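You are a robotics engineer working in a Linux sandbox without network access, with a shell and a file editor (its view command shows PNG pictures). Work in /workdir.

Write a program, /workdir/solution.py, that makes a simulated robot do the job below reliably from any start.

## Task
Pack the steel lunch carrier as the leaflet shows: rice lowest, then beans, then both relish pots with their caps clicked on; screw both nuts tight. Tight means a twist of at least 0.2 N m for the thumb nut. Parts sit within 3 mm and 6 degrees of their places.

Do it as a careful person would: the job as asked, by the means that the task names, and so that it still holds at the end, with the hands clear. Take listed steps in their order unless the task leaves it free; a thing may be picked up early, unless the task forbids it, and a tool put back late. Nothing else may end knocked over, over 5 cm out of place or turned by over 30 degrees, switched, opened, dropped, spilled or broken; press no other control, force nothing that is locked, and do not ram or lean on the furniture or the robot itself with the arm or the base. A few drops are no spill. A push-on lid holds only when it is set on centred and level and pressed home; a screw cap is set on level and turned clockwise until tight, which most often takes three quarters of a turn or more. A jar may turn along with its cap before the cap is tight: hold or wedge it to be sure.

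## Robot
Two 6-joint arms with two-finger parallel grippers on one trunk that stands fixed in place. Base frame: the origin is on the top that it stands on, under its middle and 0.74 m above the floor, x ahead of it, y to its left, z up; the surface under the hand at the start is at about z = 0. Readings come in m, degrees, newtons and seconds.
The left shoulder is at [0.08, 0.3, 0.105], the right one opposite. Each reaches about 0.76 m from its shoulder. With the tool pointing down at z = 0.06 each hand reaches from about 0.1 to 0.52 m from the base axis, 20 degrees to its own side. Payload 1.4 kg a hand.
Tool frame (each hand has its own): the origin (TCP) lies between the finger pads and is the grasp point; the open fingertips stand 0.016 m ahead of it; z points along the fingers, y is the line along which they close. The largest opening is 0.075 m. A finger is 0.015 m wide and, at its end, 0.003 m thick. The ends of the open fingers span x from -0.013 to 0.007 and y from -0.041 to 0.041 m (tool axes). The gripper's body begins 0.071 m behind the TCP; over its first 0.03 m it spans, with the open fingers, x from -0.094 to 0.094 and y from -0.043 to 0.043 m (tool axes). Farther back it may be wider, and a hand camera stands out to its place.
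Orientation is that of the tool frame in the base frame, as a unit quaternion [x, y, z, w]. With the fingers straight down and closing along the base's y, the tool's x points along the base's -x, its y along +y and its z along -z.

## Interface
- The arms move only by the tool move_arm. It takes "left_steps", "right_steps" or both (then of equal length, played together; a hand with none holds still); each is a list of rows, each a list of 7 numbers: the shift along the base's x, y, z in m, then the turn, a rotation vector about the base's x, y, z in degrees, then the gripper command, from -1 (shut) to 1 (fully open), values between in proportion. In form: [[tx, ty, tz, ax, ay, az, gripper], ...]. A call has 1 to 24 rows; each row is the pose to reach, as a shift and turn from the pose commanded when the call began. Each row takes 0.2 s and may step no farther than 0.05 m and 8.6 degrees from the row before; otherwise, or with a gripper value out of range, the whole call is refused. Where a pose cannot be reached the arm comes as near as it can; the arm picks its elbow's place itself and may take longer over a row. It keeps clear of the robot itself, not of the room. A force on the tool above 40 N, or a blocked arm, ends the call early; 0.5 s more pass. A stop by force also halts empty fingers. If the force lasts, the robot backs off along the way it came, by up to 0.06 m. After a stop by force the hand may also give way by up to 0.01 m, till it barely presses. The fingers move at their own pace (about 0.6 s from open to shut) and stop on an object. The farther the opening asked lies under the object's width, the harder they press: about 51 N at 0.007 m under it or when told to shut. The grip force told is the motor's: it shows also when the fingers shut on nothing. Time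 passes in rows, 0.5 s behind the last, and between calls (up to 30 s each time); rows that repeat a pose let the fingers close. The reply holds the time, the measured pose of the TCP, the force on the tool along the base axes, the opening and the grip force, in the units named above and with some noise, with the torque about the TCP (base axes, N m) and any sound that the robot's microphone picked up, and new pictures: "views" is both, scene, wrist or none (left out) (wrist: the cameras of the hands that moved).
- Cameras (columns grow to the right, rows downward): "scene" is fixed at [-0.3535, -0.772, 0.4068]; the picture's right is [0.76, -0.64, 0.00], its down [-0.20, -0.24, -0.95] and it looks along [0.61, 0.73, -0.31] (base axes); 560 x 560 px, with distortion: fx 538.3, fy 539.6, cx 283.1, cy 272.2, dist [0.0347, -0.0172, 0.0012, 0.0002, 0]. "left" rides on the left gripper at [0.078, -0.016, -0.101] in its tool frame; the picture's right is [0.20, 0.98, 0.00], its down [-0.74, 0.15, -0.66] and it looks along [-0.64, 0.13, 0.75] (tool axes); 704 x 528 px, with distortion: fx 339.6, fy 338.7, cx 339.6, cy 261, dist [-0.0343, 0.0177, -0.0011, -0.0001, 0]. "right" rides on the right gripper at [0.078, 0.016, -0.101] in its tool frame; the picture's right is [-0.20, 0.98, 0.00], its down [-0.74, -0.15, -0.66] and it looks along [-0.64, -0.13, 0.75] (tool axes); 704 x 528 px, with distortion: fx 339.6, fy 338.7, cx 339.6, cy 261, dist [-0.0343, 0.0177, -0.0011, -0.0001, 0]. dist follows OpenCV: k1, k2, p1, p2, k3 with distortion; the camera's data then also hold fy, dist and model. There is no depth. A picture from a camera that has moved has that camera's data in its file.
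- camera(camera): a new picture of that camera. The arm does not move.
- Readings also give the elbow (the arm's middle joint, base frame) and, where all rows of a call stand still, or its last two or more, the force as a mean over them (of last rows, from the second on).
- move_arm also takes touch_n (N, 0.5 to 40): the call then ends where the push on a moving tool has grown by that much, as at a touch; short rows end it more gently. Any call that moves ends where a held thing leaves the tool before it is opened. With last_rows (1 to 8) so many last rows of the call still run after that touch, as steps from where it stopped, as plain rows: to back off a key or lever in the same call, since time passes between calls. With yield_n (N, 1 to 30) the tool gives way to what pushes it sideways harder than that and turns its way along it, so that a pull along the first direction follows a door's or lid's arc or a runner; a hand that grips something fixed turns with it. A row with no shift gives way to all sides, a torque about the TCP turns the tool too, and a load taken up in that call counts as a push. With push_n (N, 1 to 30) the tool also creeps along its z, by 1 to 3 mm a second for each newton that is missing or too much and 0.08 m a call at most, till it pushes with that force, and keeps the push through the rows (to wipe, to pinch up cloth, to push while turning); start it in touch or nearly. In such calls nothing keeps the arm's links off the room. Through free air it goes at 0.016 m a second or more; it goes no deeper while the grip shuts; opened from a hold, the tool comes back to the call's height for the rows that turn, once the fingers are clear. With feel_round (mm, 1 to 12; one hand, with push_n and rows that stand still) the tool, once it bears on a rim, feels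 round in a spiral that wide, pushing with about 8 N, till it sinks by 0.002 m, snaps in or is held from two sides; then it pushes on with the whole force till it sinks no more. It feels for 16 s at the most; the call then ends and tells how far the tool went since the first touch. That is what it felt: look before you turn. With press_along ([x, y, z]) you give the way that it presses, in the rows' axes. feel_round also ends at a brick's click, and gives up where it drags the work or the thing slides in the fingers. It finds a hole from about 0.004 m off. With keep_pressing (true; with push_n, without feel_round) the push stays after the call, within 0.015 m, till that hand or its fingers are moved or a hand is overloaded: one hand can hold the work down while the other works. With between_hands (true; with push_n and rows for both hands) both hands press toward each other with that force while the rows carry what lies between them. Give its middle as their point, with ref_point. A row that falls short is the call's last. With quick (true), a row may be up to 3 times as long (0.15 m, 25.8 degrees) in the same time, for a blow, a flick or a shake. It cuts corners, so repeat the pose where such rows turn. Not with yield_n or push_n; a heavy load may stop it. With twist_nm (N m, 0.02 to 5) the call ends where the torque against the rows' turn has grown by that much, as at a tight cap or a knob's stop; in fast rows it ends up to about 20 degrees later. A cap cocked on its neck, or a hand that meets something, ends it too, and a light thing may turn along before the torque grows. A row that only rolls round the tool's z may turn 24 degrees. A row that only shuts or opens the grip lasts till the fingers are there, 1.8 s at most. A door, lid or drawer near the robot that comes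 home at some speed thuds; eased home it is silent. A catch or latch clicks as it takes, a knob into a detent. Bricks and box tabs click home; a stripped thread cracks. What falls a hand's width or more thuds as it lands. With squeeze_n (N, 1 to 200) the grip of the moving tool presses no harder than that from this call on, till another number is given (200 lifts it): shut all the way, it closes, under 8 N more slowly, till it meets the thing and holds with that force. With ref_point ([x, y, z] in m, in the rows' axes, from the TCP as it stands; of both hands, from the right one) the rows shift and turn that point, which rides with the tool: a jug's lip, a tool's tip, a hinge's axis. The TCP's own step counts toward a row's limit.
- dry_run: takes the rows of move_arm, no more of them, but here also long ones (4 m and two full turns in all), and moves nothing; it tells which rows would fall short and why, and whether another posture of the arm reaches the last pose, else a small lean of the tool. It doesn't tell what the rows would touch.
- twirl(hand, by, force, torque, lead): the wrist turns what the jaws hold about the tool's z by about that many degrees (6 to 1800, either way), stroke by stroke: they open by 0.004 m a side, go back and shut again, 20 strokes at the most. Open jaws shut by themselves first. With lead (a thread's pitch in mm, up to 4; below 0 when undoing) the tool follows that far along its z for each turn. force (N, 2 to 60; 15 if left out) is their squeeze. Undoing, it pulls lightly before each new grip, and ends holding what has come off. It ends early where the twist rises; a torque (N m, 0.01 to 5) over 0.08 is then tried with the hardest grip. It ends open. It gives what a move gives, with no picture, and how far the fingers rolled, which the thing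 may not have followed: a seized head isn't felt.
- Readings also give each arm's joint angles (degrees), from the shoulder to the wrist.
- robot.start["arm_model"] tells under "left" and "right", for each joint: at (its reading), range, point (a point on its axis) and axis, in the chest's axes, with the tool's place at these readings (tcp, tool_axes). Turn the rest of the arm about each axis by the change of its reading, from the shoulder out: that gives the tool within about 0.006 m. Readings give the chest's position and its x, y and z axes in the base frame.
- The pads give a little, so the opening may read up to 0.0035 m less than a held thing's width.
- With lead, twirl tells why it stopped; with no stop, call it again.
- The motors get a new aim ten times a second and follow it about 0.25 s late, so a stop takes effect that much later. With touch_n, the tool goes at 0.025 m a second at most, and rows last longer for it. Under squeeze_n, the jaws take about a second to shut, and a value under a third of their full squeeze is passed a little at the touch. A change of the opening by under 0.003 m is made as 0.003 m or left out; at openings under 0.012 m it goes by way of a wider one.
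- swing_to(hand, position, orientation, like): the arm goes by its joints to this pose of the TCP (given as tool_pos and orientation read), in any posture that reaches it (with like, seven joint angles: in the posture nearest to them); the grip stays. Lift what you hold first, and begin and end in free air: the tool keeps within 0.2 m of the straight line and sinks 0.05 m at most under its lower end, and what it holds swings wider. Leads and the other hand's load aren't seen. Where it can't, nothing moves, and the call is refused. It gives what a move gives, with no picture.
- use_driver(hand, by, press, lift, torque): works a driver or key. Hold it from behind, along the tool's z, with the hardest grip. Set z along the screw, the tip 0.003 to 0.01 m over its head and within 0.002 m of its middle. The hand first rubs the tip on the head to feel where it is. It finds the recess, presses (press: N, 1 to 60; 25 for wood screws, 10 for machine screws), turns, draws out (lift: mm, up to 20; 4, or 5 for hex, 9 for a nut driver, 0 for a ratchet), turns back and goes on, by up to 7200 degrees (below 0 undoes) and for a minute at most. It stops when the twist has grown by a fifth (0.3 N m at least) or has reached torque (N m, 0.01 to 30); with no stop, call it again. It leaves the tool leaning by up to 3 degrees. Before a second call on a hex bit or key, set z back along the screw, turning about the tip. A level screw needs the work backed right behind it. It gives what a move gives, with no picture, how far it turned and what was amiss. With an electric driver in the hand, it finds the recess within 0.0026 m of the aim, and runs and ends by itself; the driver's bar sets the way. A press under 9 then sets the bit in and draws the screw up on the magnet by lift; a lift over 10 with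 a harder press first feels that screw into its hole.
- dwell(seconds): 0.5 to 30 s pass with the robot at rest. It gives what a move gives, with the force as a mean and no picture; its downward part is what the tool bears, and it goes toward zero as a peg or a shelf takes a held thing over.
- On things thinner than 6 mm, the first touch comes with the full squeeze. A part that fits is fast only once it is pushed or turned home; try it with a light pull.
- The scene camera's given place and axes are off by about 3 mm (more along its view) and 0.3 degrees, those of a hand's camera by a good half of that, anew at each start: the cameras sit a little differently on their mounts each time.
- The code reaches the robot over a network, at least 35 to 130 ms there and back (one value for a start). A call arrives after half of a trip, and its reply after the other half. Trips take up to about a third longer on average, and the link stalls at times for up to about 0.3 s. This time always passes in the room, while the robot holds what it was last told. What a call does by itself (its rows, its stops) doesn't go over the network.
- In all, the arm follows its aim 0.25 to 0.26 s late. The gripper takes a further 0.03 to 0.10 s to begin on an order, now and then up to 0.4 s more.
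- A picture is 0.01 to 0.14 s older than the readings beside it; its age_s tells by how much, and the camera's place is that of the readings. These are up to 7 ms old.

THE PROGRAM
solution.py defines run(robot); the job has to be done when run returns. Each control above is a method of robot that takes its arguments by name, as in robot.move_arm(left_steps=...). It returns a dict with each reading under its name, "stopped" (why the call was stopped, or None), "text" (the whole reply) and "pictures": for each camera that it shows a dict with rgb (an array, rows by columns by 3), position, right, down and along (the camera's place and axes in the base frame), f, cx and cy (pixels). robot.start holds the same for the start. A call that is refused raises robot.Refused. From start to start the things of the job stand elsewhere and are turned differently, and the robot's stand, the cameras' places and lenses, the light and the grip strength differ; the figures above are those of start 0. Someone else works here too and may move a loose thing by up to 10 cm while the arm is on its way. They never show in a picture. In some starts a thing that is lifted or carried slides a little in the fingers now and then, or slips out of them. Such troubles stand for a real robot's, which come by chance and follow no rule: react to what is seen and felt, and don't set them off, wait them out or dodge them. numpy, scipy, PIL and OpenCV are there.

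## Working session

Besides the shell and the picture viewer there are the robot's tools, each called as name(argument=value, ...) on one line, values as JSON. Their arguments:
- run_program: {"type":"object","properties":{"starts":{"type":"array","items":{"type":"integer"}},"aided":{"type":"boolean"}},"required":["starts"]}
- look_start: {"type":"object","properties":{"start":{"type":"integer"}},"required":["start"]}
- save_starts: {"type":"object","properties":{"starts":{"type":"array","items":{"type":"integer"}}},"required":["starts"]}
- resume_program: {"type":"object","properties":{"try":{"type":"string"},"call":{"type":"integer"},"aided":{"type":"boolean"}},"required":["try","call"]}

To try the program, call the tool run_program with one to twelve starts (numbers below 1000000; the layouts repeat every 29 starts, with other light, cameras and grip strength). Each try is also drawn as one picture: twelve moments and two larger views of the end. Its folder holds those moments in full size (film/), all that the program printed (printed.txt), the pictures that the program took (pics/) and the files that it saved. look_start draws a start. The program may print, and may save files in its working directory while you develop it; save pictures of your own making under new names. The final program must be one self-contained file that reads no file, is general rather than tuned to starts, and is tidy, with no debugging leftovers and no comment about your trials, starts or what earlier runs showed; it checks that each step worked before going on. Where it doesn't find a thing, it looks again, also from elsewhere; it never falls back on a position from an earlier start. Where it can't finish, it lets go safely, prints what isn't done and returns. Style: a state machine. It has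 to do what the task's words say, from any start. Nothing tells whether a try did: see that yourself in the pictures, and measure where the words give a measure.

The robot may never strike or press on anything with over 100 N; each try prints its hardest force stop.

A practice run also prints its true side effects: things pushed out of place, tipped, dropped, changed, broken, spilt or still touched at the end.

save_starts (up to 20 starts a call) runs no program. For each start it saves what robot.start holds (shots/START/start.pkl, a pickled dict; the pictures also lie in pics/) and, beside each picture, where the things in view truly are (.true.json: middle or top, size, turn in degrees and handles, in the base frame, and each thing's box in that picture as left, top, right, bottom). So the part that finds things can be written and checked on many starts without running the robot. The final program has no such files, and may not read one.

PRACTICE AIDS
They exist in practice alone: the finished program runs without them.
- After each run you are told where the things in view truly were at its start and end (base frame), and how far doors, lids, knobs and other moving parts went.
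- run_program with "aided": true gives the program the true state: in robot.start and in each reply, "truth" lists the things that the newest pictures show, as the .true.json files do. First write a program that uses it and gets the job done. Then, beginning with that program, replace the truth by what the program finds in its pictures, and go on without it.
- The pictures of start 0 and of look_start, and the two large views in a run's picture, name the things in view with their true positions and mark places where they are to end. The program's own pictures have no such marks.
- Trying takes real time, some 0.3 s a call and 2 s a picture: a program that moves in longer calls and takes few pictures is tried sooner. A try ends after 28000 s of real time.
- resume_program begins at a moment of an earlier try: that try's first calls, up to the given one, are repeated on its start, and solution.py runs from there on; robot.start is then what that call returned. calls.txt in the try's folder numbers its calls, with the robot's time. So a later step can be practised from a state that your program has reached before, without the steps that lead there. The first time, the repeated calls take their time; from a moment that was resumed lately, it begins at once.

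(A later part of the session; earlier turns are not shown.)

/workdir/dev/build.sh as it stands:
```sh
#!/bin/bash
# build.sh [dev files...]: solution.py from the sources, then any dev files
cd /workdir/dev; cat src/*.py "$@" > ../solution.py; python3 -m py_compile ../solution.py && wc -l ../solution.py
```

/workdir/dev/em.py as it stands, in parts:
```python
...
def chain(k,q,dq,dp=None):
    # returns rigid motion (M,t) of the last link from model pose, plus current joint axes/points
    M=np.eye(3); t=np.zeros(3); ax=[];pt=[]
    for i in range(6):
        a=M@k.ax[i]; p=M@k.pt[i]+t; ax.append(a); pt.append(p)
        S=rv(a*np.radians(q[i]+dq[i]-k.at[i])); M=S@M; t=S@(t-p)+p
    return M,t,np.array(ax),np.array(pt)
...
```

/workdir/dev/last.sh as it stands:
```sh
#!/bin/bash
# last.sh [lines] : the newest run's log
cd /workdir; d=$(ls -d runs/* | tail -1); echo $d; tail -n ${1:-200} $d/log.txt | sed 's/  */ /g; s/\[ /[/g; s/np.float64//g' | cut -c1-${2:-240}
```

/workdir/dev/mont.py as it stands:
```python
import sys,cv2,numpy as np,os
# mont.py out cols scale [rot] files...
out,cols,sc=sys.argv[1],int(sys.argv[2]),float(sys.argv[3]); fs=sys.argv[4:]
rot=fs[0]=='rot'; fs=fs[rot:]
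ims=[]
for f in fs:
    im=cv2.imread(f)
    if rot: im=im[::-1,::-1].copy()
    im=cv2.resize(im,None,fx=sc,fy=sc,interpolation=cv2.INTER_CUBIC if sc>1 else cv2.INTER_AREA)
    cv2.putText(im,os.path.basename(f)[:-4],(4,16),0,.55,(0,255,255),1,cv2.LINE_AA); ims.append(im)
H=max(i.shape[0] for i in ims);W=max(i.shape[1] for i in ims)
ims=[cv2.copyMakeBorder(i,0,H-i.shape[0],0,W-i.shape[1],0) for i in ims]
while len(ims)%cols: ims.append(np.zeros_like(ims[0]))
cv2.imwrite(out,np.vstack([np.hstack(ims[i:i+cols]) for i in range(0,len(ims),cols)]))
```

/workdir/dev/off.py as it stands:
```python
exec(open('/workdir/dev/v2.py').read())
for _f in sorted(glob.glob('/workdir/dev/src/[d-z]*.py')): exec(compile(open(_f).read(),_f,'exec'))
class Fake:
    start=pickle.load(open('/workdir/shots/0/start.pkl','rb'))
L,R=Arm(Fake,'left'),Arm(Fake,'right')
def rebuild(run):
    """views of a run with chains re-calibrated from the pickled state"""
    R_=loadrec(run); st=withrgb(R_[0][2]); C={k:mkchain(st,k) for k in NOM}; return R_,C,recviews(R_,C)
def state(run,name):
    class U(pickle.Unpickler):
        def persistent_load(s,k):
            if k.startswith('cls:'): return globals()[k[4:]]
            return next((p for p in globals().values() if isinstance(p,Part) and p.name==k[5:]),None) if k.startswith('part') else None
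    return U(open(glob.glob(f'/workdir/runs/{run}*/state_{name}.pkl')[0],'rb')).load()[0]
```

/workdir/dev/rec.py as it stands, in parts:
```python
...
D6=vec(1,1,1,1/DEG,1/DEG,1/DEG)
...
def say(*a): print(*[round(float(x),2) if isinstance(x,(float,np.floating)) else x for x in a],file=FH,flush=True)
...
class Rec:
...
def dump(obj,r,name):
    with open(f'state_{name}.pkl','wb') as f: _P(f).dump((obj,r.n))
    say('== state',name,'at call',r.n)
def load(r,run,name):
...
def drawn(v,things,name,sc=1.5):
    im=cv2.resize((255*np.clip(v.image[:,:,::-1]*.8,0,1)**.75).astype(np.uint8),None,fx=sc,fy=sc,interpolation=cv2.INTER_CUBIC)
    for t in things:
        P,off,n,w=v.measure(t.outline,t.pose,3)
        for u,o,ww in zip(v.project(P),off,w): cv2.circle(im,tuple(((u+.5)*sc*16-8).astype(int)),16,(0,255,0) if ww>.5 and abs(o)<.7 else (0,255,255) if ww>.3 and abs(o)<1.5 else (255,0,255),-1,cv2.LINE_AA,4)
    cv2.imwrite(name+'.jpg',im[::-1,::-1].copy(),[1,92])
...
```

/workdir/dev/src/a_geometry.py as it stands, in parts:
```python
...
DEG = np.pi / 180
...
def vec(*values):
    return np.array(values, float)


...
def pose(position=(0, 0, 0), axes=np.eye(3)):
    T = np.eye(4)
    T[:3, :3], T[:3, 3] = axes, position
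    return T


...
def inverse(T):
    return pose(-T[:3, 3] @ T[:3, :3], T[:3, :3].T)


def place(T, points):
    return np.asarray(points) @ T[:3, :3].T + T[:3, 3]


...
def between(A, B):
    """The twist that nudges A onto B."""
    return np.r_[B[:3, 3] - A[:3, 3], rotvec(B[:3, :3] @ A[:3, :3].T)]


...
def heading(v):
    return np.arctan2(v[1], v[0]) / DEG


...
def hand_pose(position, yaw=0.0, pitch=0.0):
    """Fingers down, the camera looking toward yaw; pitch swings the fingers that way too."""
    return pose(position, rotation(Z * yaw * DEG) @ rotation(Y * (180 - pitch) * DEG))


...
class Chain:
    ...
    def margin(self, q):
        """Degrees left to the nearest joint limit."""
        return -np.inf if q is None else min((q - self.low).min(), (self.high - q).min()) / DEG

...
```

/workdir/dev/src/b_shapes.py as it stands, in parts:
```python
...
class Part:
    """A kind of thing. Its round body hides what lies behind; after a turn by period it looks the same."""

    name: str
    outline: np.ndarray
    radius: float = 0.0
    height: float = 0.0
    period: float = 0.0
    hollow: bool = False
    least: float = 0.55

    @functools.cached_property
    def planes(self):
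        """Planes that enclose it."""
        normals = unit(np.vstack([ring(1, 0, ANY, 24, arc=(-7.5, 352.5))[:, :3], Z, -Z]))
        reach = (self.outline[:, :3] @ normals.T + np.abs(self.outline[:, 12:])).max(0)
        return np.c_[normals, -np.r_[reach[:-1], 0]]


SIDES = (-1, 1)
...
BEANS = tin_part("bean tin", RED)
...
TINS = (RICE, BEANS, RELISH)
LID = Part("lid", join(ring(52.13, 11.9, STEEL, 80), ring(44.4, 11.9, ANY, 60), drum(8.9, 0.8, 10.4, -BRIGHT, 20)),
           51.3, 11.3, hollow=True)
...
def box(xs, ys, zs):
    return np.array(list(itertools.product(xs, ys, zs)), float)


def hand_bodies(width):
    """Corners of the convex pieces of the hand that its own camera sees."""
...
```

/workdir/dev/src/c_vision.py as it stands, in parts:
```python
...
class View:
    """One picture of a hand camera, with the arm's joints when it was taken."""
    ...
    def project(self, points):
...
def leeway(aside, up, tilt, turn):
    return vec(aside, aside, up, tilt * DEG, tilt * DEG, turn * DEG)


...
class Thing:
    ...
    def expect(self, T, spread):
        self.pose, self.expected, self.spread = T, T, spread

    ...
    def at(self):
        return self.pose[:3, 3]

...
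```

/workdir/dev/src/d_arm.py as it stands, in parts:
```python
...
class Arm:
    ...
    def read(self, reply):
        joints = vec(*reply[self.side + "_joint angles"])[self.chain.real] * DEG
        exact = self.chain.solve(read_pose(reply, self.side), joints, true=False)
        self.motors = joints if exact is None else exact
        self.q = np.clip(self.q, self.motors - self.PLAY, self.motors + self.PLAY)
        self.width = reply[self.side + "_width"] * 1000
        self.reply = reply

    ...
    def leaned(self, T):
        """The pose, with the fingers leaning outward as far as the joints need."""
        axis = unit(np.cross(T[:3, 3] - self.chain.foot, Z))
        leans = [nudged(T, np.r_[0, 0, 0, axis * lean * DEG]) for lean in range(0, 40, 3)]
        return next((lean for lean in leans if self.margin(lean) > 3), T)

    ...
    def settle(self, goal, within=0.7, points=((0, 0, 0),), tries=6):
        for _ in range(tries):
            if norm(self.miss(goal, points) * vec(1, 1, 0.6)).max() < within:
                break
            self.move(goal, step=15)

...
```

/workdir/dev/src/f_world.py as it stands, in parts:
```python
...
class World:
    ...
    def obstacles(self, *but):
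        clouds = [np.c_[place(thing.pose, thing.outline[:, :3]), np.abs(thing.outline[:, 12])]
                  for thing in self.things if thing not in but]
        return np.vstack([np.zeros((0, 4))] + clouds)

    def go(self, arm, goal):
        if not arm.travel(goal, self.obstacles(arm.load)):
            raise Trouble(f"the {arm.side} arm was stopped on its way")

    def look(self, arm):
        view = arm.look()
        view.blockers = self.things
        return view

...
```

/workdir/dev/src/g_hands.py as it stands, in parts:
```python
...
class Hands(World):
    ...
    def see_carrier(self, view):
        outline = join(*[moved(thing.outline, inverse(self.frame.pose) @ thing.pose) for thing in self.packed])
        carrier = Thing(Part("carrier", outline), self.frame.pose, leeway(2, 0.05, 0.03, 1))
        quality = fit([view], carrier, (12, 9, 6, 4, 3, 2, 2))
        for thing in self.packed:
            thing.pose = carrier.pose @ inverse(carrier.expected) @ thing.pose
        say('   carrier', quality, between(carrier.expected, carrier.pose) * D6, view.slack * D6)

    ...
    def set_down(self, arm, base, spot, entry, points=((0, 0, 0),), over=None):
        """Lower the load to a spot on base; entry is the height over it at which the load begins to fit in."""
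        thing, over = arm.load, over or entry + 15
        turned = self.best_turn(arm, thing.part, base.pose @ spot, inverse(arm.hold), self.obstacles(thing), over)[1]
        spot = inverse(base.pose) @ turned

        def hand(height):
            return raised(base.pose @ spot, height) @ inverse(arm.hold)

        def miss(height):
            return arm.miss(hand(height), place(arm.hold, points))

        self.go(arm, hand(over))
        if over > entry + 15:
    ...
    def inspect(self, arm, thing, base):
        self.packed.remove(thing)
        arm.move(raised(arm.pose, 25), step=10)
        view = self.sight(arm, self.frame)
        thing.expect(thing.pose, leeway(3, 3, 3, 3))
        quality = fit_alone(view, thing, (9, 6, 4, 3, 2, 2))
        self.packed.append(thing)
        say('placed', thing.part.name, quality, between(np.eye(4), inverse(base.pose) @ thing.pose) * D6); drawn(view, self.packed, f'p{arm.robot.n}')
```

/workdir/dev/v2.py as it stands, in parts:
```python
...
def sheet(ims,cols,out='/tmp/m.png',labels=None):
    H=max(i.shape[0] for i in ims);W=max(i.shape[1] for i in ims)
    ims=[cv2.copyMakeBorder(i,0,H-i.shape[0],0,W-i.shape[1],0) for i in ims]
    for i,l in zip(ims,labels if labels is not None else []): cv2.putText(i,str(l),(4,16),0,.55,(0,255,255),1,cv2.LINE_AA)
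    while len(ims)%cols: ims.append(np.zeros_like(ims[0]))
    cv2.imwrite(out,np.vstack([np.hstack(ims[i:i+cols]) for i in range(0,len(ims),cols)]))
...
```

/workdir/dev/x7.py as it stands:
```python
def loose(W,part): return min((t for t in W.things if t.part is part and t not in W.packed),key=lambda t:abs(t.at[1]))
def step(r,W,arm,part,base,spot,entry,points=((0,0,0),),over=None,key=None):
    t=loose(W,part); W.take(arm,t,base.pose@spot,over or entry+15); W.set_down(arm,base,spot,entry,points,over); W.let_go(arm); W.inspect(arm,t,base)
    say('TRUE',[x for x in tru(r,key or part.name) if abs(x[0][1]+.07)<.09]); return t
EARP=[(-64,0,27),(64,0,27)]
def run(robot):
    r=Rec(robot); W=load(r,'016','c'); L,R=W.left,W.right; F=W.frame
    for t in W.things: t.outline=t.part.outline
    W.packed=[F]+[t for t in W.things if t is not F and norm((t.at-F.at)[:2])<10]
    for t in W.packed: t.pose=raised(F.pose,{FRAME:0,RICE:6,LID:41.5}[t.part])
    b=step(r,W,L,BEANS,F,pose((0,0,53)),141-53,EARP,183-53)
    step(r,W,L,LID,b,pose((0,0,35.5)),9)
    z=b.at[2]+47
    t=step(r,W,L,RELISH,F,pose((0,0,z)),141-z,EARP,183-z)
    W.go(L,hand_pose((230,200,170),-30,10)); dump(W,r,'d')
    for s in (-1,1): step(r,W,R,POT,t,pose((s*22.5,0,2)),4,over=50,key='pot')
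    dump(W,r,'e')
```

View /tmp/m.png

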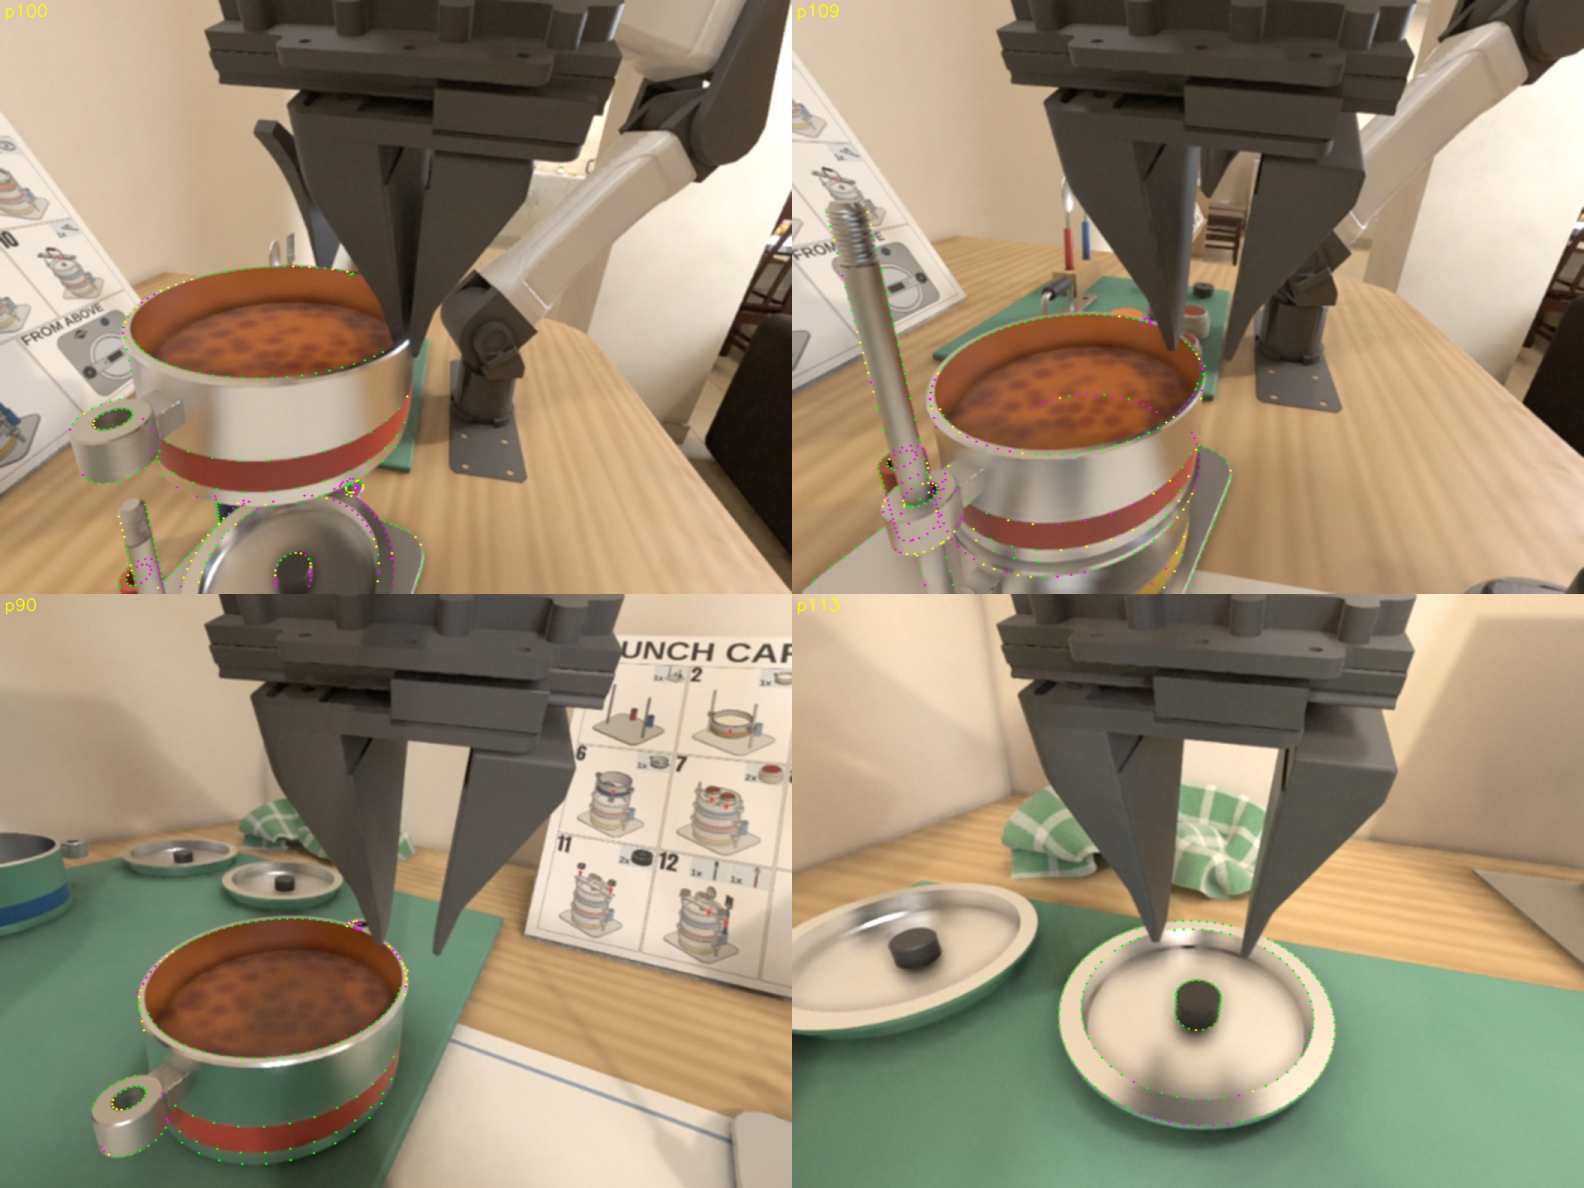

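```bash
cd /workdir/dev; python3 - <<'E'
import re
s=open('src/b_shapes.py').read()
s=s.replace('''    @functools.cached_property
    def planes(self):''','''    @functools.cached_property
    def beads(self):
        """Small balls along its edges, as rows of middle and radius."""
        beads = np.c_[self.outline[:, :3], np.abs(self.outline[:, 12])]
        return beads[beads[:, 3] < 10]

    @functools.cached_property
    def planes(self):''')
open('src/b_shapes.py','w').write(s)
s=open('src/f_world.py').read()
s=s.replace('''        clouds = [np.c_[place(thing.pose, thing.outline[:, :3]), np.abs(thing.outline[:, 12])]
                  for thing in self.things if thing not in but]''','''        clouds = [np.c_[place(thing.pose, thing.part.beads[:, :3]), thing.part.beads[:, 3]] for thing in self.things if thing not in but]''')
open('src/f_world.py','w').write(s)
s=open('src/g_hands.py').read()
s=s.replace("for thing in self.packed])\n        carrier","for thing in self.packed if thing.part is not LID])\n        carrier")
s=s.replace('''        thing.expect(thing.pose, leeway(3, 3, 3, 3))
        quality''','''        thing.expect(base.pose @ self.spot, leeway(2, 2, 2, 0.3))
        quality''')
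s=s.replace("        spot = inverse(base.pose) @ turned\n","        spot = self.spot = inverse(base.pose) @ turned\n")
s=s.replace("        self.packed.append(thing)\n        say('placed', thing.part.name, quality, between(np.eye(4), inverse(base.pose) @ thing.pose) * D6); drawn(view, self.packed, f'p{arm.robot.n}')",
"        self.packed.append(thing)\n        say('placed', thing.part.name, quality, between(self.spot, inverse(base.pose) @ thing.pose) * D6); drawn(view, self.packed, f'p{arm.robot.n}')\n        if thing.part in TINS: thing.pose = thing.expected")
open('src/g_hands.py','w').write(s)
s=open('x7.py').read()
s=s.replace("LID:41.5","LID:41").replace("pose((0,0,53)),141-53,EARP,183-53","pose((0,0,54)),141-54,EARP,183-54").replace("35.5","35").replace("z=b.at[2]+47","z=102").replace("pose((s*22.5,0,2))","pose((s*22.5,0,1))")
open('x7.py','w').write(s)
E
./build.sh rec.py x7.py
cat > /tmp/d2.py <<'E'
exec(open('/workdir/dev/off.py').read())
for arm in (L,R):
  for p in [(180,-16),(180,-144),(268,-16),(268,-144)]:
    out=[]
    for z in (168,172,176,182):
        face=heading(vec(*p,0)-arm.chain.foot)
        out.append(next((pi for pi in range(0,40) if arm.margin(hand_pose((*p,z),face,pi))>1),None))
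    print(arm.side,p,out)
print(R.chain.low/DEG,R.chain.high/DEG)
E
python3 /tmp/d2.py
```

```text
1203 ../solution.py
left (180, -16) [4, 5, 6, 7]
left (180, -144) [18, 19, 19, 20]
left (268, -16) [8, 8, 9, 10]
left (268, -144) [23, 24, 24, 25]
right (180, -16) [2, 3, 3, 5]
right (180, -144) [0, 0, 1, 3]
right (268, -16) [5, 6, 7, 8]
right (268, -144) [0, 0, 1, 3]
[-148.  -88.    2.  -88.    2. -118.] [173. 118. 175.  88. 178. 118.]
```

resume_program(try="016_start3", call=87, aided=true)

```text
start 3: the program crashed; ended at 207 s after 58 calls; force stops 0; side effects: lunch lid is still touched; picture: runs/018_start3/film.png
truly, at the start (base frame, m): lunch carrier frame middle [0.196, -0.071, 0.084], turned -105.0 degrees; rice tin middle [0.205, 0.314, 0.031], turned 0.0 degrees; dished tin lid middle [0.363, 0.444, 0.015], turned 180.0 degrees; bean tin middle [0.205, 0.184, 0.031], turned 0.0 degrees; dished tin lid middle [0.363, 0.314, 0.015], turned 180.0 degrees; relish tin middle [0.205, 0.444, 0.031], turned 0.0 degrees; dished tin lid middle [0.363, 0.184, 0.015], turned 180.0 degrees; relish pot middle [0.163, -0.226, 0.02], turned 179.0 degrees; relish pot middle [0.162, -0.294, 0.02], turned 179.0 degrees; carrying bar middle [0.292, -0.273, 0.032], turned -91.0 degrees; red lunch spoon middle [0.321, -0.363, 0.078], turned -91.0 degrees; blue lunch fork middle [0.321, -0.413, 0.077], turned -91.0 degrees; relish pot cap middle [0.231, -0.227, 0.013], turned 179.0 degrees; thumb nut middle [0.161, -0.401, 0.016], turned 179.0 degrees; relish pot cap middle [0.23, -0.295, 0.013], turned 179.0 degrees; thumb nut middle [0.229, -0.402, 0.016], turned 179.0 degrees
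truly, at the end (base frame, m): lunch carrier frame middle [0.196, -0.071, 0.084], turned -105.0 degrees; rice tin middle [0.182, -0.067, 0.029], turned -104.0 degrees; dished tin lid middle [0.363, 0.444, 0.015], turned 180.0 degrees; bean tin middle [0.182, -0.066, 0.077], turned -105.0 degrees; dished tin lid middle [0.181, -0.067, 0.101], turned 96.0 degrees; relish tin middle [0.205, 0.444, 0.031], turned 0.0 degrees; dished tin lid middle [0.181, -0.068, 0.048], turned 170.0 degrees; relish pot middle [0.163, -0.226, 0.02], turned 179.0 degrees; relish pot middle [0.162, -0.294, 0.02], turned 179.0 degrees; carrying bar middle [0.292, -0.273, 0.032], turned -91.0 degrees; red lunch spoon middle [0.321, -0.363, 0.078], turned -91.0 degrees; blue lunch fork middle [0.321, -0.413, 0.077], turned -91.0 degrees; relish pot cap middle [0.231, -0.227, 0.013], turned 179.0 degrees; relish pot cap middle [0.23, -0.295, 0.013], turned 179.0 degrees; thumb nut middle [0.229, -0.402, 0.016], turned 179.0 degrees; small green board middle [0.247, -0.317, 0.019], turned -91.0 degrees
Traceback (most recent call last):
  File "solution.py", line 1198, in run
    step(r,W,L,LID,b,pose((0,0,35)),9)
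    ~~~~^^^^^^^^^^^^^^^^^^^^^^^^^^^^^^
  File "solution.py", line 1189, in step
    t=loose(W,part); W.take(arm,t,base.pose@spot,over or entry+15); W.set_down(arm,base,spot,entry,points,over); W.let_go(arm); W.inspect(arm,t,base)
                                                                    ~~~~~~~~~~^^^^^^^^^^^^^^^^^^^^^^^^^^^^^^^^^
  File "solution.py", line 1118, in set_down
    raise Trouble("does not go in")
<run_path>.Trouble: does not go in
```

```bash
cd /workdir; dev/last.sh 70 200; ls runs/018_start3
```

```text
runs/018_start3
grip bean tin [(8.4)] 11.9
pre 0.76 [0.29 -0.18 0. -0.01 0.01 -0.49] [-0.07 0.04 -1.12 0.52 -0.73 0.02]
shut 1.8 51.0 [0.62 0.64 -1.52 0.24 0.03 0.3 ]
lifted [0.2 2.45 -0.88 0.13 0.03 0.05] [-0.12 -0.03 -0.3 0.01 -0.17 -0.03]
 load 0.89 [-0.1 -0.7 0.36 -0.27 -0.04 1.57] 1.8
over -94.24 [0.15 -0.27 1.15 0.27 -0.31 1.56] [-0.09 0.06 -0.5 0.24 -0.07 -0.06]
 load 0.86 [-0.18 0.17 0.33 -0.19 0.02 0.01] 1.8
 carrier 0.32 [0.04 0.42 0. 0. -0. 0.56] [-0.02 -0.24 -0.76 -0.08 0.3 -0.06]
set [0.11 -0.19 -0.22 -0.18 -0.11 -0.1 ]
in [0.17 -0.28 0.57 0.09 -0.26 0.32] [0.9 -1.6 -0.5]
rest [-0.37 -1.11 0.17 -0.69 -1.03 0.42] [-0.2 -0.8 1.1]
 carrier 0.34 [-0.09 0.22 0. 0. -0. 0.11] [0.05 -0.12 -0.44 0.04 0.11 -0.01]
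placed bean tin 0.73 [-0.54 -0.1 -0.46 -0.35 0.7 -0.04]
TRUE [([0.182, -0.066, 0.077], -105.0, 0, [0.054, 0.1])]
grip lid [(8.9)] -0.17
pre 0.92 [-0.09 0.08 -0. -0. -0. -0.03] [0.02 -0.02 0.2 0.01 -0.02 -0. ]
shut 16.6 51.3 [0.48 -0.24 0.29 0.05 -0.17 0.19]
lifted [0.24 -0.03 -1.46 0.07 0.04 -0.18] [0.14 -0.01 -0.27 0.34 0.1 0.1 ]
 load 0.86 [-0.13 -0.41 -0.01 -0.09 0.1 -0. ] 16.6
over -84.41 [-1.24 1.37 1.76] [0.07 0.19 -0.29 0.18 0.08 0.14]
 load 0.62 [-0.09 0.23 -0.08 -1.02 -0.32 -0. ] 16.6
 carrier 0.4 [-0.26 0.04 -0. -0. -0. -0.3 ] [0.15 -0.02 0.57 0.54 0.07 0.04]
set [-0.5 0.07 0.46]
 # 123 move_arm None {'left hand out of reach, approached as far as the arm can': 'row 3 (row 3: the arm would meet the other arm; short by 0.003 m and 0.0 degrees)'}
in [-0.42 -0.07 9.96] [0. -0.5 0.8]
 load 0.67 [-0.04 0.04 0.01 0.12 -0.01 -0. ] 16.6
 carrier 0.46 [0.08 -0.3 -0. -0. -0. -0.04] [-0.05 0.17 0.57 0.42 0.13 0. ]
set [-0.79 -0.95 -0.18]
 # 131 move_arm None {'left hand out of reach, approached as far as the arm can': 'row 5 (row 5: the arm would meet the other arm; short by 0.005 m and 0.0 degrees)'}
in [0.12 -0.97 7.43] [-1. -1.4 0.5]
 load 0.67 [0.03 -0.06 -0.03 -0.14 -0.05 -0. ] 16.6
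 carrier 0.49 [0.2 -0.17 -0. -0. 0. 0.04] [-0.11 0.09 0.16 0.38 0.02 -0.01]
set [0.07 -0.09 -0.92]
 # 139 move_arm None {'left hand out of reach, approached as far as the arm can': 'row 5 (row 5: the arm would meet the other arm; short by 0.005 m and 0.0 degrees)'}
in [-0.05 -0.14 7.18] [0.9 -1.5 0.5]
 load 0.66 [-0.06 0.05 0.04 0.15 -0.04 -0. ] 16.6
 carrier 0.49 [-0.12 -0.12 -0. -0. 0. 0.01] [0.07 0.07 0.02 0.43 -0.06 0.01]
set [-0.16 -0. 0.29]
 # 145 move_arm None {'left hand out of reach, approached as far as the arm can': 'row 4 (row 4: the arm would meet the other arm; short by 0.003 m and 0.0 degrees)'}
in [-0.04 -0.04 5.49] [1. -1.6 0.9]
calls.txt
film
film.png
log.txt
p100.jpg
p109.jpg
p113.jpg
p121.jpg
p126.jpg
p134.jpg
p142.jpg
p90.jpg
pics
printed.txt
rec.pkl
solution.py
```

```bash
cd /workdir/dev; python3 - <<'E'
s=open('x7.py').read()
s=s.replace("    b=step(r,W,L,BEANS","    W.go(R,R.leaned(hand_pose((240,-340,190),-10,15)))\n    b=step(r,W,L,BEANS")
s=s.replace("hand_pose((230,200,170),-30,10)","hand_pose((240,260,170),-10,10)")
open('x7.py','w').write(s)
E
./build.sh rec.py x7.py
```

```text
1204 ../solution.py
```

resume_program(try="016_start3", call=87, aided=true)

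```text
start 3: the program crashed; ended at 216 s after 62 calls; force stops 0; side effects: lunch lid is still touched; lunch frame is still touched; picture: runs/019_start3/film.png
truly, at the start (base frame, m): lunch carrier frame middle [0.196, -0.071, 0.084], turned -105.0 degrees; rice tin middle [0.205, 0.314, 0.031], turned 0.0 degrees; dished tin lid middle [0.363, 0.444, 0.015], turned 180.0 degrees; bean tin middle [0.205, 0.184, 0.031], turned 0.0 degrees; dished tin lid middle [0.363, 0.314, 0.015], turned 180.0 degrees; relish tin middle [0.205, 0.444, 0.031], turned 0.0 degrees; dished tin lid middle [0.363, 0.184, 0.015], turned 180.0 degrees; relish pot middle [0.163, -0.226, 0.02], turned 179.0 degrees; relish pot middle [0.162, -0.294, 0.02], turned 179.0 degrees; carrying bar middle [0.292, -0.273, 0.032], turned -91.0 degrees; red lunch spoon middle [0.321, -0.363, 0.078], turned -91.0 degrees; blue lunch fork middle [0.321, -0.413, 0.077], turned -91.0 degrees; relish pot cap middle [0.231, -0.227, 0.013], turned 179.0 degrees; thumb nut middle [0.161, -0.401, 0.016], turned 179.0 degrees; relish pot cap middle [0.23, -0.295, 0.013], turned 179.0 degrees; thumb nut middle [0.229, -0.402, 0.016], turned 179.0 degrees
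truly, at the end (base frame, m): lunch carrier frame middle [0.196, -0.071, 0.084], turned -105.0 degrees; rice tin middle [0.182, -0.067, 0.029], turned -104.0 degrees; dished tin lid middle [0.363, 0.444, 0.015], turned 180.0 degrees; bean tin middle [0.182, -0.068, 0.077], turned -105.0 degrees; dished tin lid middle [0.181, -0.069, 0.101], turned 96.0 degrees; relish tin middle [0.205, 0.444, 0.031], turned 0.0 degrees; dished tin lid middle [0.181, -0.068, 0.048], turned 170.0 degrees; relish pot middle [0.163, -0.226, 0.02], turned 179.0 degrees; relish pot middle [0.162, -0.294, 0.02], turned 179.0 degrees; carrying bar middle [0.292, -0.273, 0.032], turned -91.0 degrees; red lunch spoon middle [0.321, -0.363, 0.078], turned -91.0 degrees; blue lunch fork middle [0.321, -0.413, 0.077], turned -91.0 degrees; relish pot cap middle [0.231, -0.227, 0.013], turned 179.0 degrees; relish pot cap middle [0.23, -0.295, 0.013], turned 179.0 degrees; thumb nut middle [0.229, -0.402, 0.016], turned 179.0 degrees; small green board middle [0.247, -0.317, 0.019], turned -91.0 degrees
Traceback (most recent call last):
  File "solution.py", line 1199, in run
    step(r,W,L,LID,b,pose((0,0,35)),9)
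    ~~~~^^^^^^^^^^^^^^^^^^^^^^^^^^^^^^
  File "solution.py", line 1189, in step
    t=loose(W,part); W.take(arm,t,base.pose@spot,over or entry+15); W.set_down(arm,base,spot,entry,points,over); W.let_go(arm); W.inspect(arm,t,base)
                                                                    ~~~~~~~~~~^^^^^^^^^^^^^^^^^^^^^^^^^^^^^^^^^
  File "solution.py", line 1118, in set_down
    raise Trouble("does not go in")
<run_path>.Trouble: does not go in
```

```bash
cd /workdir; dev/last.sh 62 200; ls $(ls -d runs/* | tail -1) | tr '\n' ' '
```

```text
runs/019_start3
grip bean tin [(8.4)] 11.9
pre 0.76 [0.23 -0.04 0.01 -0.01 0.01 -0.36] [-0.06 0.01 -1.21 0.46 -0.73 0.01]
shut 1.4 51.2 [0.4 0.04 0.13 0.24 -0.11 0.44]
lifted [0.28 2.17 -1.38 0.48 -0.04 0.13] [-0.22 -0.53 -0.04 0.15 -0.25 -0.18]
 load 0.88 [0.14 -1.17 0.19 -0.24 -0.02 0.77] 1.4
over -93.33 [1.13 0.09 -0.29 1.24 0.06 -0.8 ] [-0.01 -0.24 -0.01 -0.02 0.14 -0.08]
 load 0.85 [-0.21 0.25 0.53 -0.28 -0.07 0.05] 1.4
 carrier 0.32 [-0.01 0.5 0. 0. -0. 0.63] [0. -0.28 -0.97 0.04 0.2 -0.07]
set [0.26 -0.29 0.45 0.79 -0.42 0.64]
in [0.13 -1.66 0.85 -0.36 -1.54 0.35] [0.5 -1.6 -1.1]
rest [-0.26 -1.57 -0.16 -0.66 -1.46 0.32] [0.5 1.9 -2. ]
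 carrier 0.34 [-0.12 -0.25 0. 0. -0. -0.26] [0.07 0.14 -0.19 0.04 0.07 0.04]
placed bean tin 0.8 [0.61 -0.5 0.83 -0.15 0.11 0.13]
TRUE [([0.181, -0.068, 0.077], -104.0, 0, [0.054, 0.1])]
grip lid [(8.9)] -0.17
pre 0.92 [-0.07 0.12 -0. -0. 0. -0.06] [0.02 -0.03 0.18 0.05 -0.07 -0. ]
shut 16.6 50.6 [0.3 -0.3 -0.09 0.11 0.12 -0.01]
lifted [-0.25 -0.13 -0.06 0.1 0.22 -0.13] [0.06 -0.05 -0.07 0.1 0.14 0.08]
 load 0.85 [-0.14 -0.45 0.2 0.03 0.14 -0. ] 16.6
over -84.9 [-0.04 -0.26 1.37] [0.03 -0.11 0.34 -0.17 0.12 0.15]
 load 0.64 [-0.13 0.27 -0.09 -0.86 -0.34 -0.01] 16.6
 carrier 0.38 [0.9 -0.2 0. -0. 0. 0.11] [-0.5 0.12 -0.25 0.28 -0.13 -0.04]
set [0.03 -0.11 0.49]
in [0.59 -0.78 4.74] [-1.8 2.2 0.8]
 load 0.65 [0.01 -0.03 -0. -0.06 0.02 -0. ] 16.6
 carrier 0.44 [0.17 -0.21 -0. -0. 0. -0.2 ] [-0.09 0.12 0.15 0.33 -0.21 0.01]
set [-0.07 0.25 -0.94]
in [-0.05 -1.08 5.5 ] [2.4 -4.3 4.1]
 load 0.63 [-0.01 0.02 -0. 0.05 -0.01 -0. ] 16.6
 carrier 0.43 [-0.42 -0.46 -0. -0. 0. -0.05] [0.24 0.26 0.06 0.26 -0.22 0.02]
set [0.21 0.4 0.76]
in [0.06 -0.72 5.4 ] [2.1 -2. 2.4]
 load 0.65 [0.01 -0. 0. -0.02 -0.01 -0. ] 16.6
 carrier 0.49 [0.07 0.01 0. -0. 0. 0.04] [-0.04 -0.01 -0.12 0.22 -0.21 -0.01]
set [0.04 -0.66 0.82]
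in [0.17 -0.97 5.57] [0. -1.2 2.3]
calls.txt film film.png log.txt p101.jpg p113.jpg p117.jpg p126.jpg p131.jpg p137.jpg p144.jpg p91.jpg pics printed.txt rec.pkl solution.py 
```

```bash
cd /workdir; ls runs/019_start3/film | tr '\n' ' '; python3 dev/mont.py /tmp/m.png 2 0.8 runs/019_start3/p144.jpg $(ls runs/019_start3/film/* | tail -1)
```

```text
00_132s.png 01_139s.png 02_139s.png 03_151s.png 04_160s.png 05_175s.png 06_175s.png 07_188s.png 08_199s.png 09_211s.png 10_211s.png 11_216s.png 
```

View /tmp/m.png

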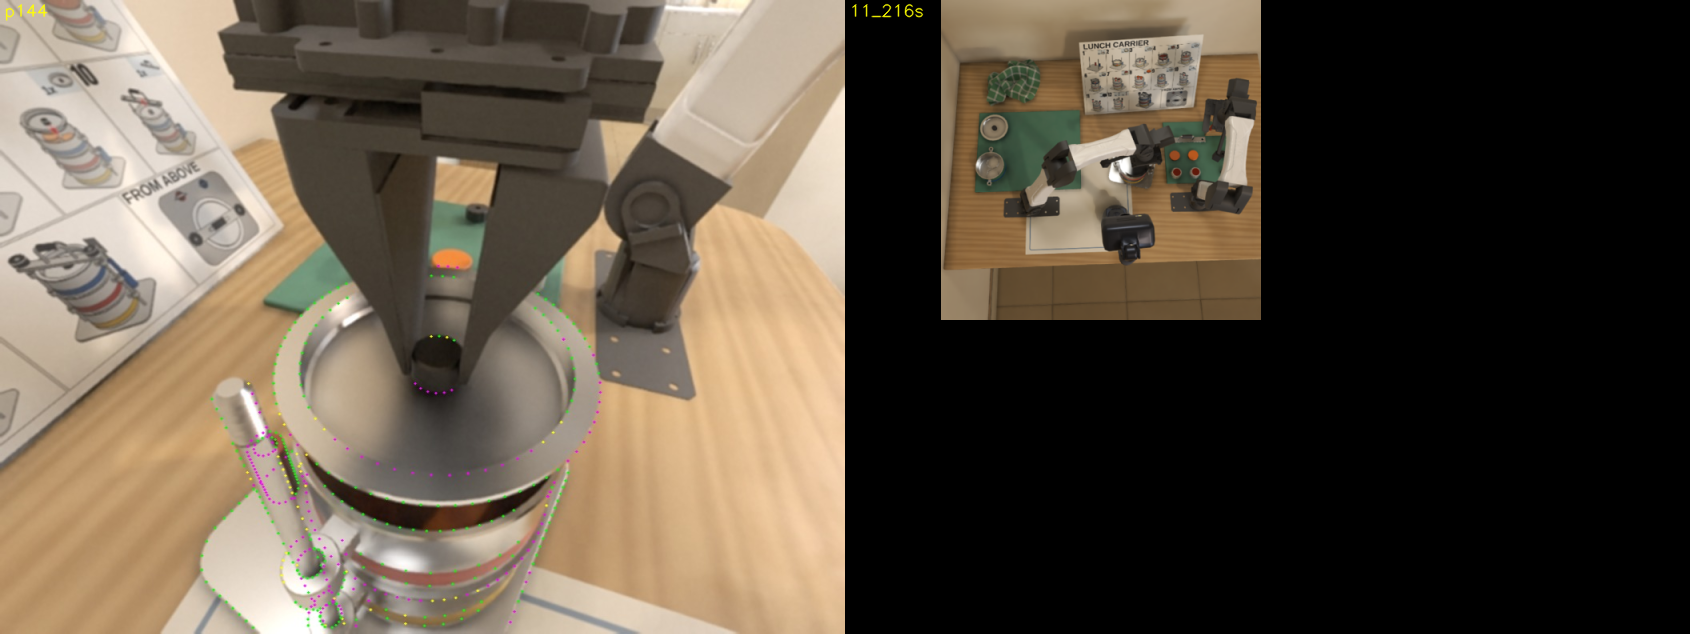

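```bash
cd /workdir/dev; cat > x8.py <<'E'
def hull_draw(v,arm,name,sc=1.5):
    im=cv2.resize((255*np.clip(v.image[:,:,::-1]*.8,0,1)**.55).astype(np.uint8),None,fx=sc,fy=sc,interpolation=cv2.INTER_CUBIC)
    cv2.imwrite(name+'.png',im)
    pickle.dump((v.pose,v.focal,v.middle,v.dist,arm.pose,arm.width),open(name+'.pkl','wb'))
def run(robot):
    r=Rec(robot); W=load(r,'016','c'); L,R=W.left,W.right; F=W.frame
    for t in W.things: t.outline=t.part.outline
    W.go(R,hand_pose((250,-230,210),75,45))
    for i,(p,yaw,pitch,op) in enumerate([((310,60,130),0,10,17),((310,60,130),0,10,50),((300,40,140),-45,15,17),((330,70,140),60,10,17)]):
        L.opening=op; W.go(L,L.leaned(hand_pose(p,yaw,pitch))); L.settle(L.pose); v=W.look(R); hull_draw(v,L,f'h{i}')
E
./build.sh rec.py x8.py
```

```text
1196 ../solution.py
```

resume_program(try="016_start3", call=87)

```text
start 3: the program ran to its end; ended at 149 s after 13 calls; force stops 0; side effects: none; picture: runs/020_start3/film.png
truly, at the start (base frame, m): lunch carrier frame middle [0.196, -0.071, 0.084], turned -105.0 degrees; rice tin middle [0.205, 0.314, 0.031], turned 0.0 degrees; dished tin lid middle [0.363, 0.444, 0.015], turned 180.0 degrees; bean tin middle [0.205, 0.184, 0.031], turned 0.0 degrees; dished tin lid middle [0.363, 0.314, 0.015], turned 180.0 degrees; relish tin middle [0.205, 0.444, 0.031], turned 0.0 degrees; dished tin lid middle [0.363, 0.184, 0.015], turned 180.0 degrees; relish pot middle [0.163, -0.226, 0.02], turned 179.0 degrees; relish pot middle [0.162, -0.294, 0.02], turned 179.0 degrees; carrying bar middle [0.292, -0.273, 0.032], turned -91.0 degrees; red lunch spoon middle [0.321, -0.363, 0.078], turned -91.0 degrees; blue lunch fork middle [0.321, -0.413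, 0.077], turned -91.0 degrees; relish pot cap middle [0.231, -0.227, 0.013], turned 179.0 degrees; thumb nut middle [0.161, -0.401, 0.016], turned 179.0 degrees; relish pot cap middle [0.23, -0.295, 0.013], turned 179.0 degrees; thumb nut middle [0.229, -0.402, 0.016], turned 179.0 degrees
truly, at the end (base frame, m): lunch carrier frame middle [0.196, -0.071, 0.084], turned -105.0 degrees; rice tin middle [0.182, -0.067, 0.029], turned -104.0 degrees; dished tin lid middle [0.363, 0.444, 0.015], turned -180.0 degrees; bean tin middle [0.205, 0.184, 0.031], turned 0.0 degrees; dished tin lid middle [0.363, 0.314, 0.015], turned -180.0 degrees; relish tin middle [0.205, 0.444, 0.031], turned 0.0 degrees; dished tin lid middle [0.181, -0.068, 0.048], turned 170.0 degrees; relish pot middle [0.163, -0.226, 0.02], turned 179.0 degrees; relish pot middle [0.162, -0.294, 0.02], turned 179.0 degrees; carrying bar middle [0.292, -0.273, 0.032], turned -91.0 degrees; red lunch spoon middle [0.321, -0.363, 0.078], turned -91.0 degrees; blue lunch fork middle [0.321, -0.413, 0.077], turned -91.0 degrees; relish pot cap middle [0.231, -0.227, 0.013], turned 179.0 degrees; relish pot cap middle [0.23, -0.295, 0.013], turned 179.0 degrees; thumb nut middle [0.229, -0.402, 0.016], turned 179.0 degrees; small green board middle [0.247, -0.317, 0.019], turned -91.0 degrees
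```

```bash
cd /workdir; cat > dev/hull.py <<'E'
exec(open('/workdir/dev/off.py').read())
d=sorted(glob.glob('/workdir/runs/020*'))[0]; ims=[]
for i in range(4):
    P,f,m,dist,T,w=pickle.load(open(f'{d}/h{i}.pkl','rb')); v=View.__new__(View); v.pose,v.eye,v.focal,v.middle,v.dist=P,P[:3,3],f,m,dist
    im=cv2.resize(cv2.imread(f'{d}/h{i}.png'),None,fx=2,fy=2,interpolation=cv2.INTER_CUBIC)
    mount=[box((-76, -12), (-32, 32), (-190, -100)), box((64, 92), (-16 - 14, -16 + 14), (-117, -86))]
    for b in hand_bodies(w)+mount:
        h=cv2.convexHull(((v.project(place(T,b))+.5)*3).astype(np.int32)); cv2.polylines(im,[h],True,(0,255,0),1,cv2.LINE_AA)
    c=(v.project(place(T,(-20,0,-70)))+.5)*3
    ims.append(cv2.getRectSubPix(im,(800,760),(float(c[0]),float(c[1])))[::-1,::-1].copy())
sheet(ims,2)
E
python3 dev/hull.py
```

```text
(no output)
```

View /tmp/m.png

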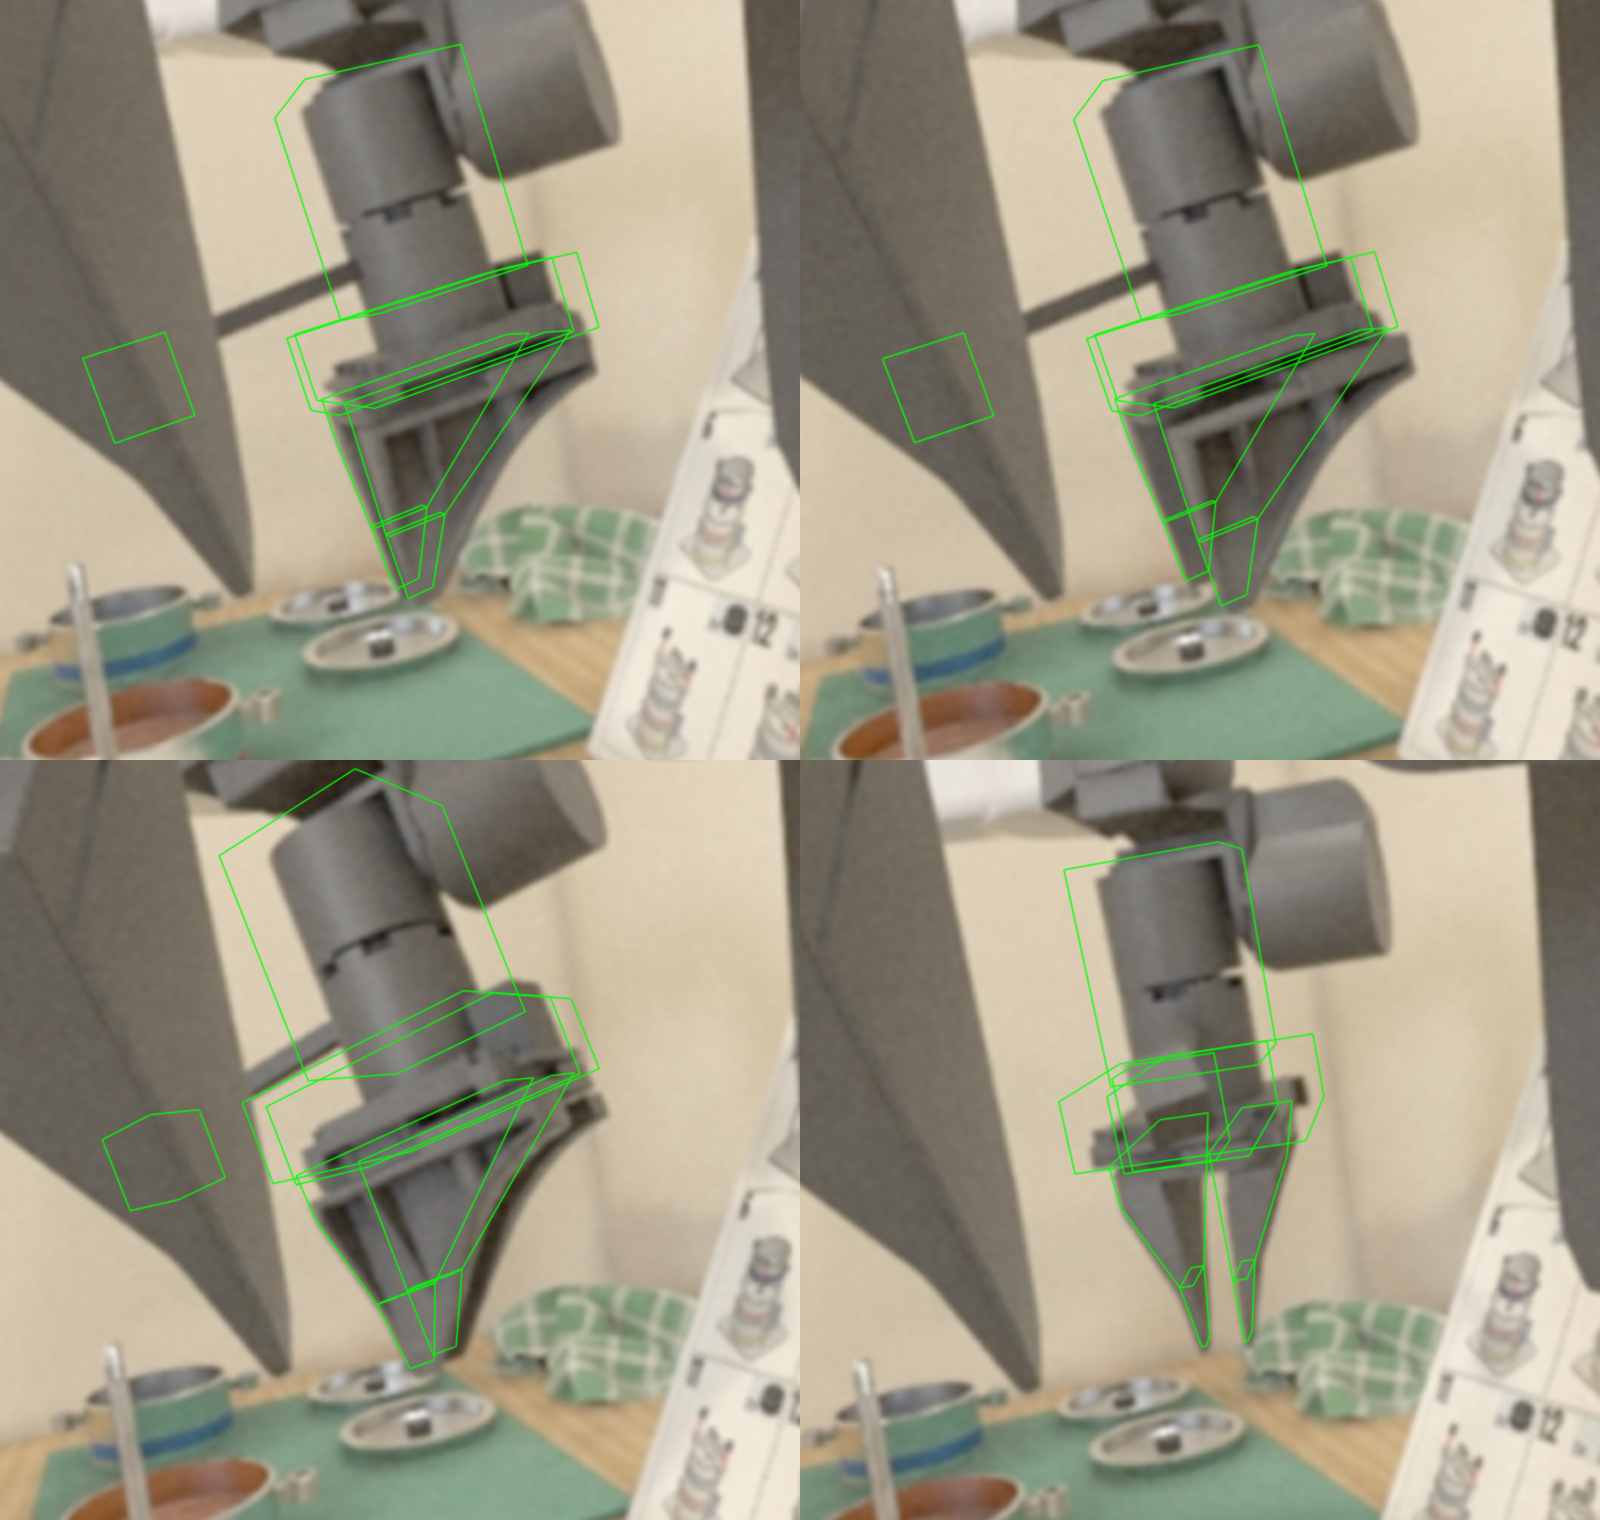

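```bash
cd /workdir; cat > /tmp/h2.py <<'E'
exec(open('/workdir/dev/off.py').read())
from scipy.optimize import least_squares
d=sorted(glob.glob('/workdir/runs/020*'))[0]
def back(i,pts,y):
    P,f,m,dist,T,w=pickle.load(open(f'{d}/h{i}.pkl','rb')); v=View.__new__(View); v.pose,v.eye,v.focal,v.middle,v.dist=P,P[:3,3],f,m,dist
    c=(v.project(place(T,(-20,0,-70)))+.5)*3; print('eye',place(inverse(T),v.eye),w)
    for p in pts:
        u=(c+(vec(399.5,379.5)-vec(*p)))/3-.5
        r=least_squares(lambda x:v.project(place(T,(x[0],y,x[1])))-u,[0,0]).x; print(p,r.round(1))
back(0,[(408,598),(445,593),(465,545),(490,485),(520,435),(555,395),(595,370),(590,335),(540,255),(370,435),(330,380),(350,275),(218,325)],-8.5)
back(1,[(420,603),(458,598),(480,540),(510,470),(545,420),(612,372)],-25)
back(2,[(440,600),(463,595),(485,520),(520,450),(560,395),(606,350)],-8.5)
back(2,[(440,600),(463,595),(485,520),(520,450),(560,395),(606,350)],8.5)
E
python3 /tmp/h2.py
```

```text
eye [  92.71 -406.09 -114.22] 17.3
(408, 598) [ 7.6 14.9]
(445, 593) [-7.7 19.3]
(465, 545) [-22.2   3.8]
(490, 485) [-40.7 -16. ]
(520, 435) [-60.3 -31.3]
(555, 395) [-81.3 -42.1]
(595, 370) [-103.1  -46.1]
(590, 335) [-105.7  -61.5]
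(540, 255) [ -93.7 -101.4]
(370, 435) [  1.1 -53.8]
(330, 380) [  9.3 -79.9]
(350, 275) [ -11.7 -116.9]
(218, 325) [  43.  -113.5]
eye [  90.68 -408.84 -112.47] 50.0
(420, 603) [ 7.6 13.7]
(458, 598) [-7.6 18.3]
(480, 540) [-23.9  -0.2]
(510, 470) [-45.2 -22.4]
(545, 420) [-66.6 -36.4]
(612, 372) [-102.6  -45.2]
eye [-220.98 -344.58  -30.35] 17.3
(440, 600) [-5.5 15.2]
(463, 595) [-15.9  16.2]
(485, 520) [-36.7  -7.7]
(520, 450) [-60.9 -27.3]
(560, 395) [-83.6 -40.3]
(606, 350) [-106.   -48.7]
eye [-220.98 -344.58  -30.35] 17.3
(440, 600) [ 5.4 17.5]
(463, 595) [-5.5 18.6]
(485, 520) [-27.4  -6.6]
(520, 450) [-52.8 -27.1]
(560, 395) [-76.7 -40.8]
(606, 350) [-100.2  -49.6]
```

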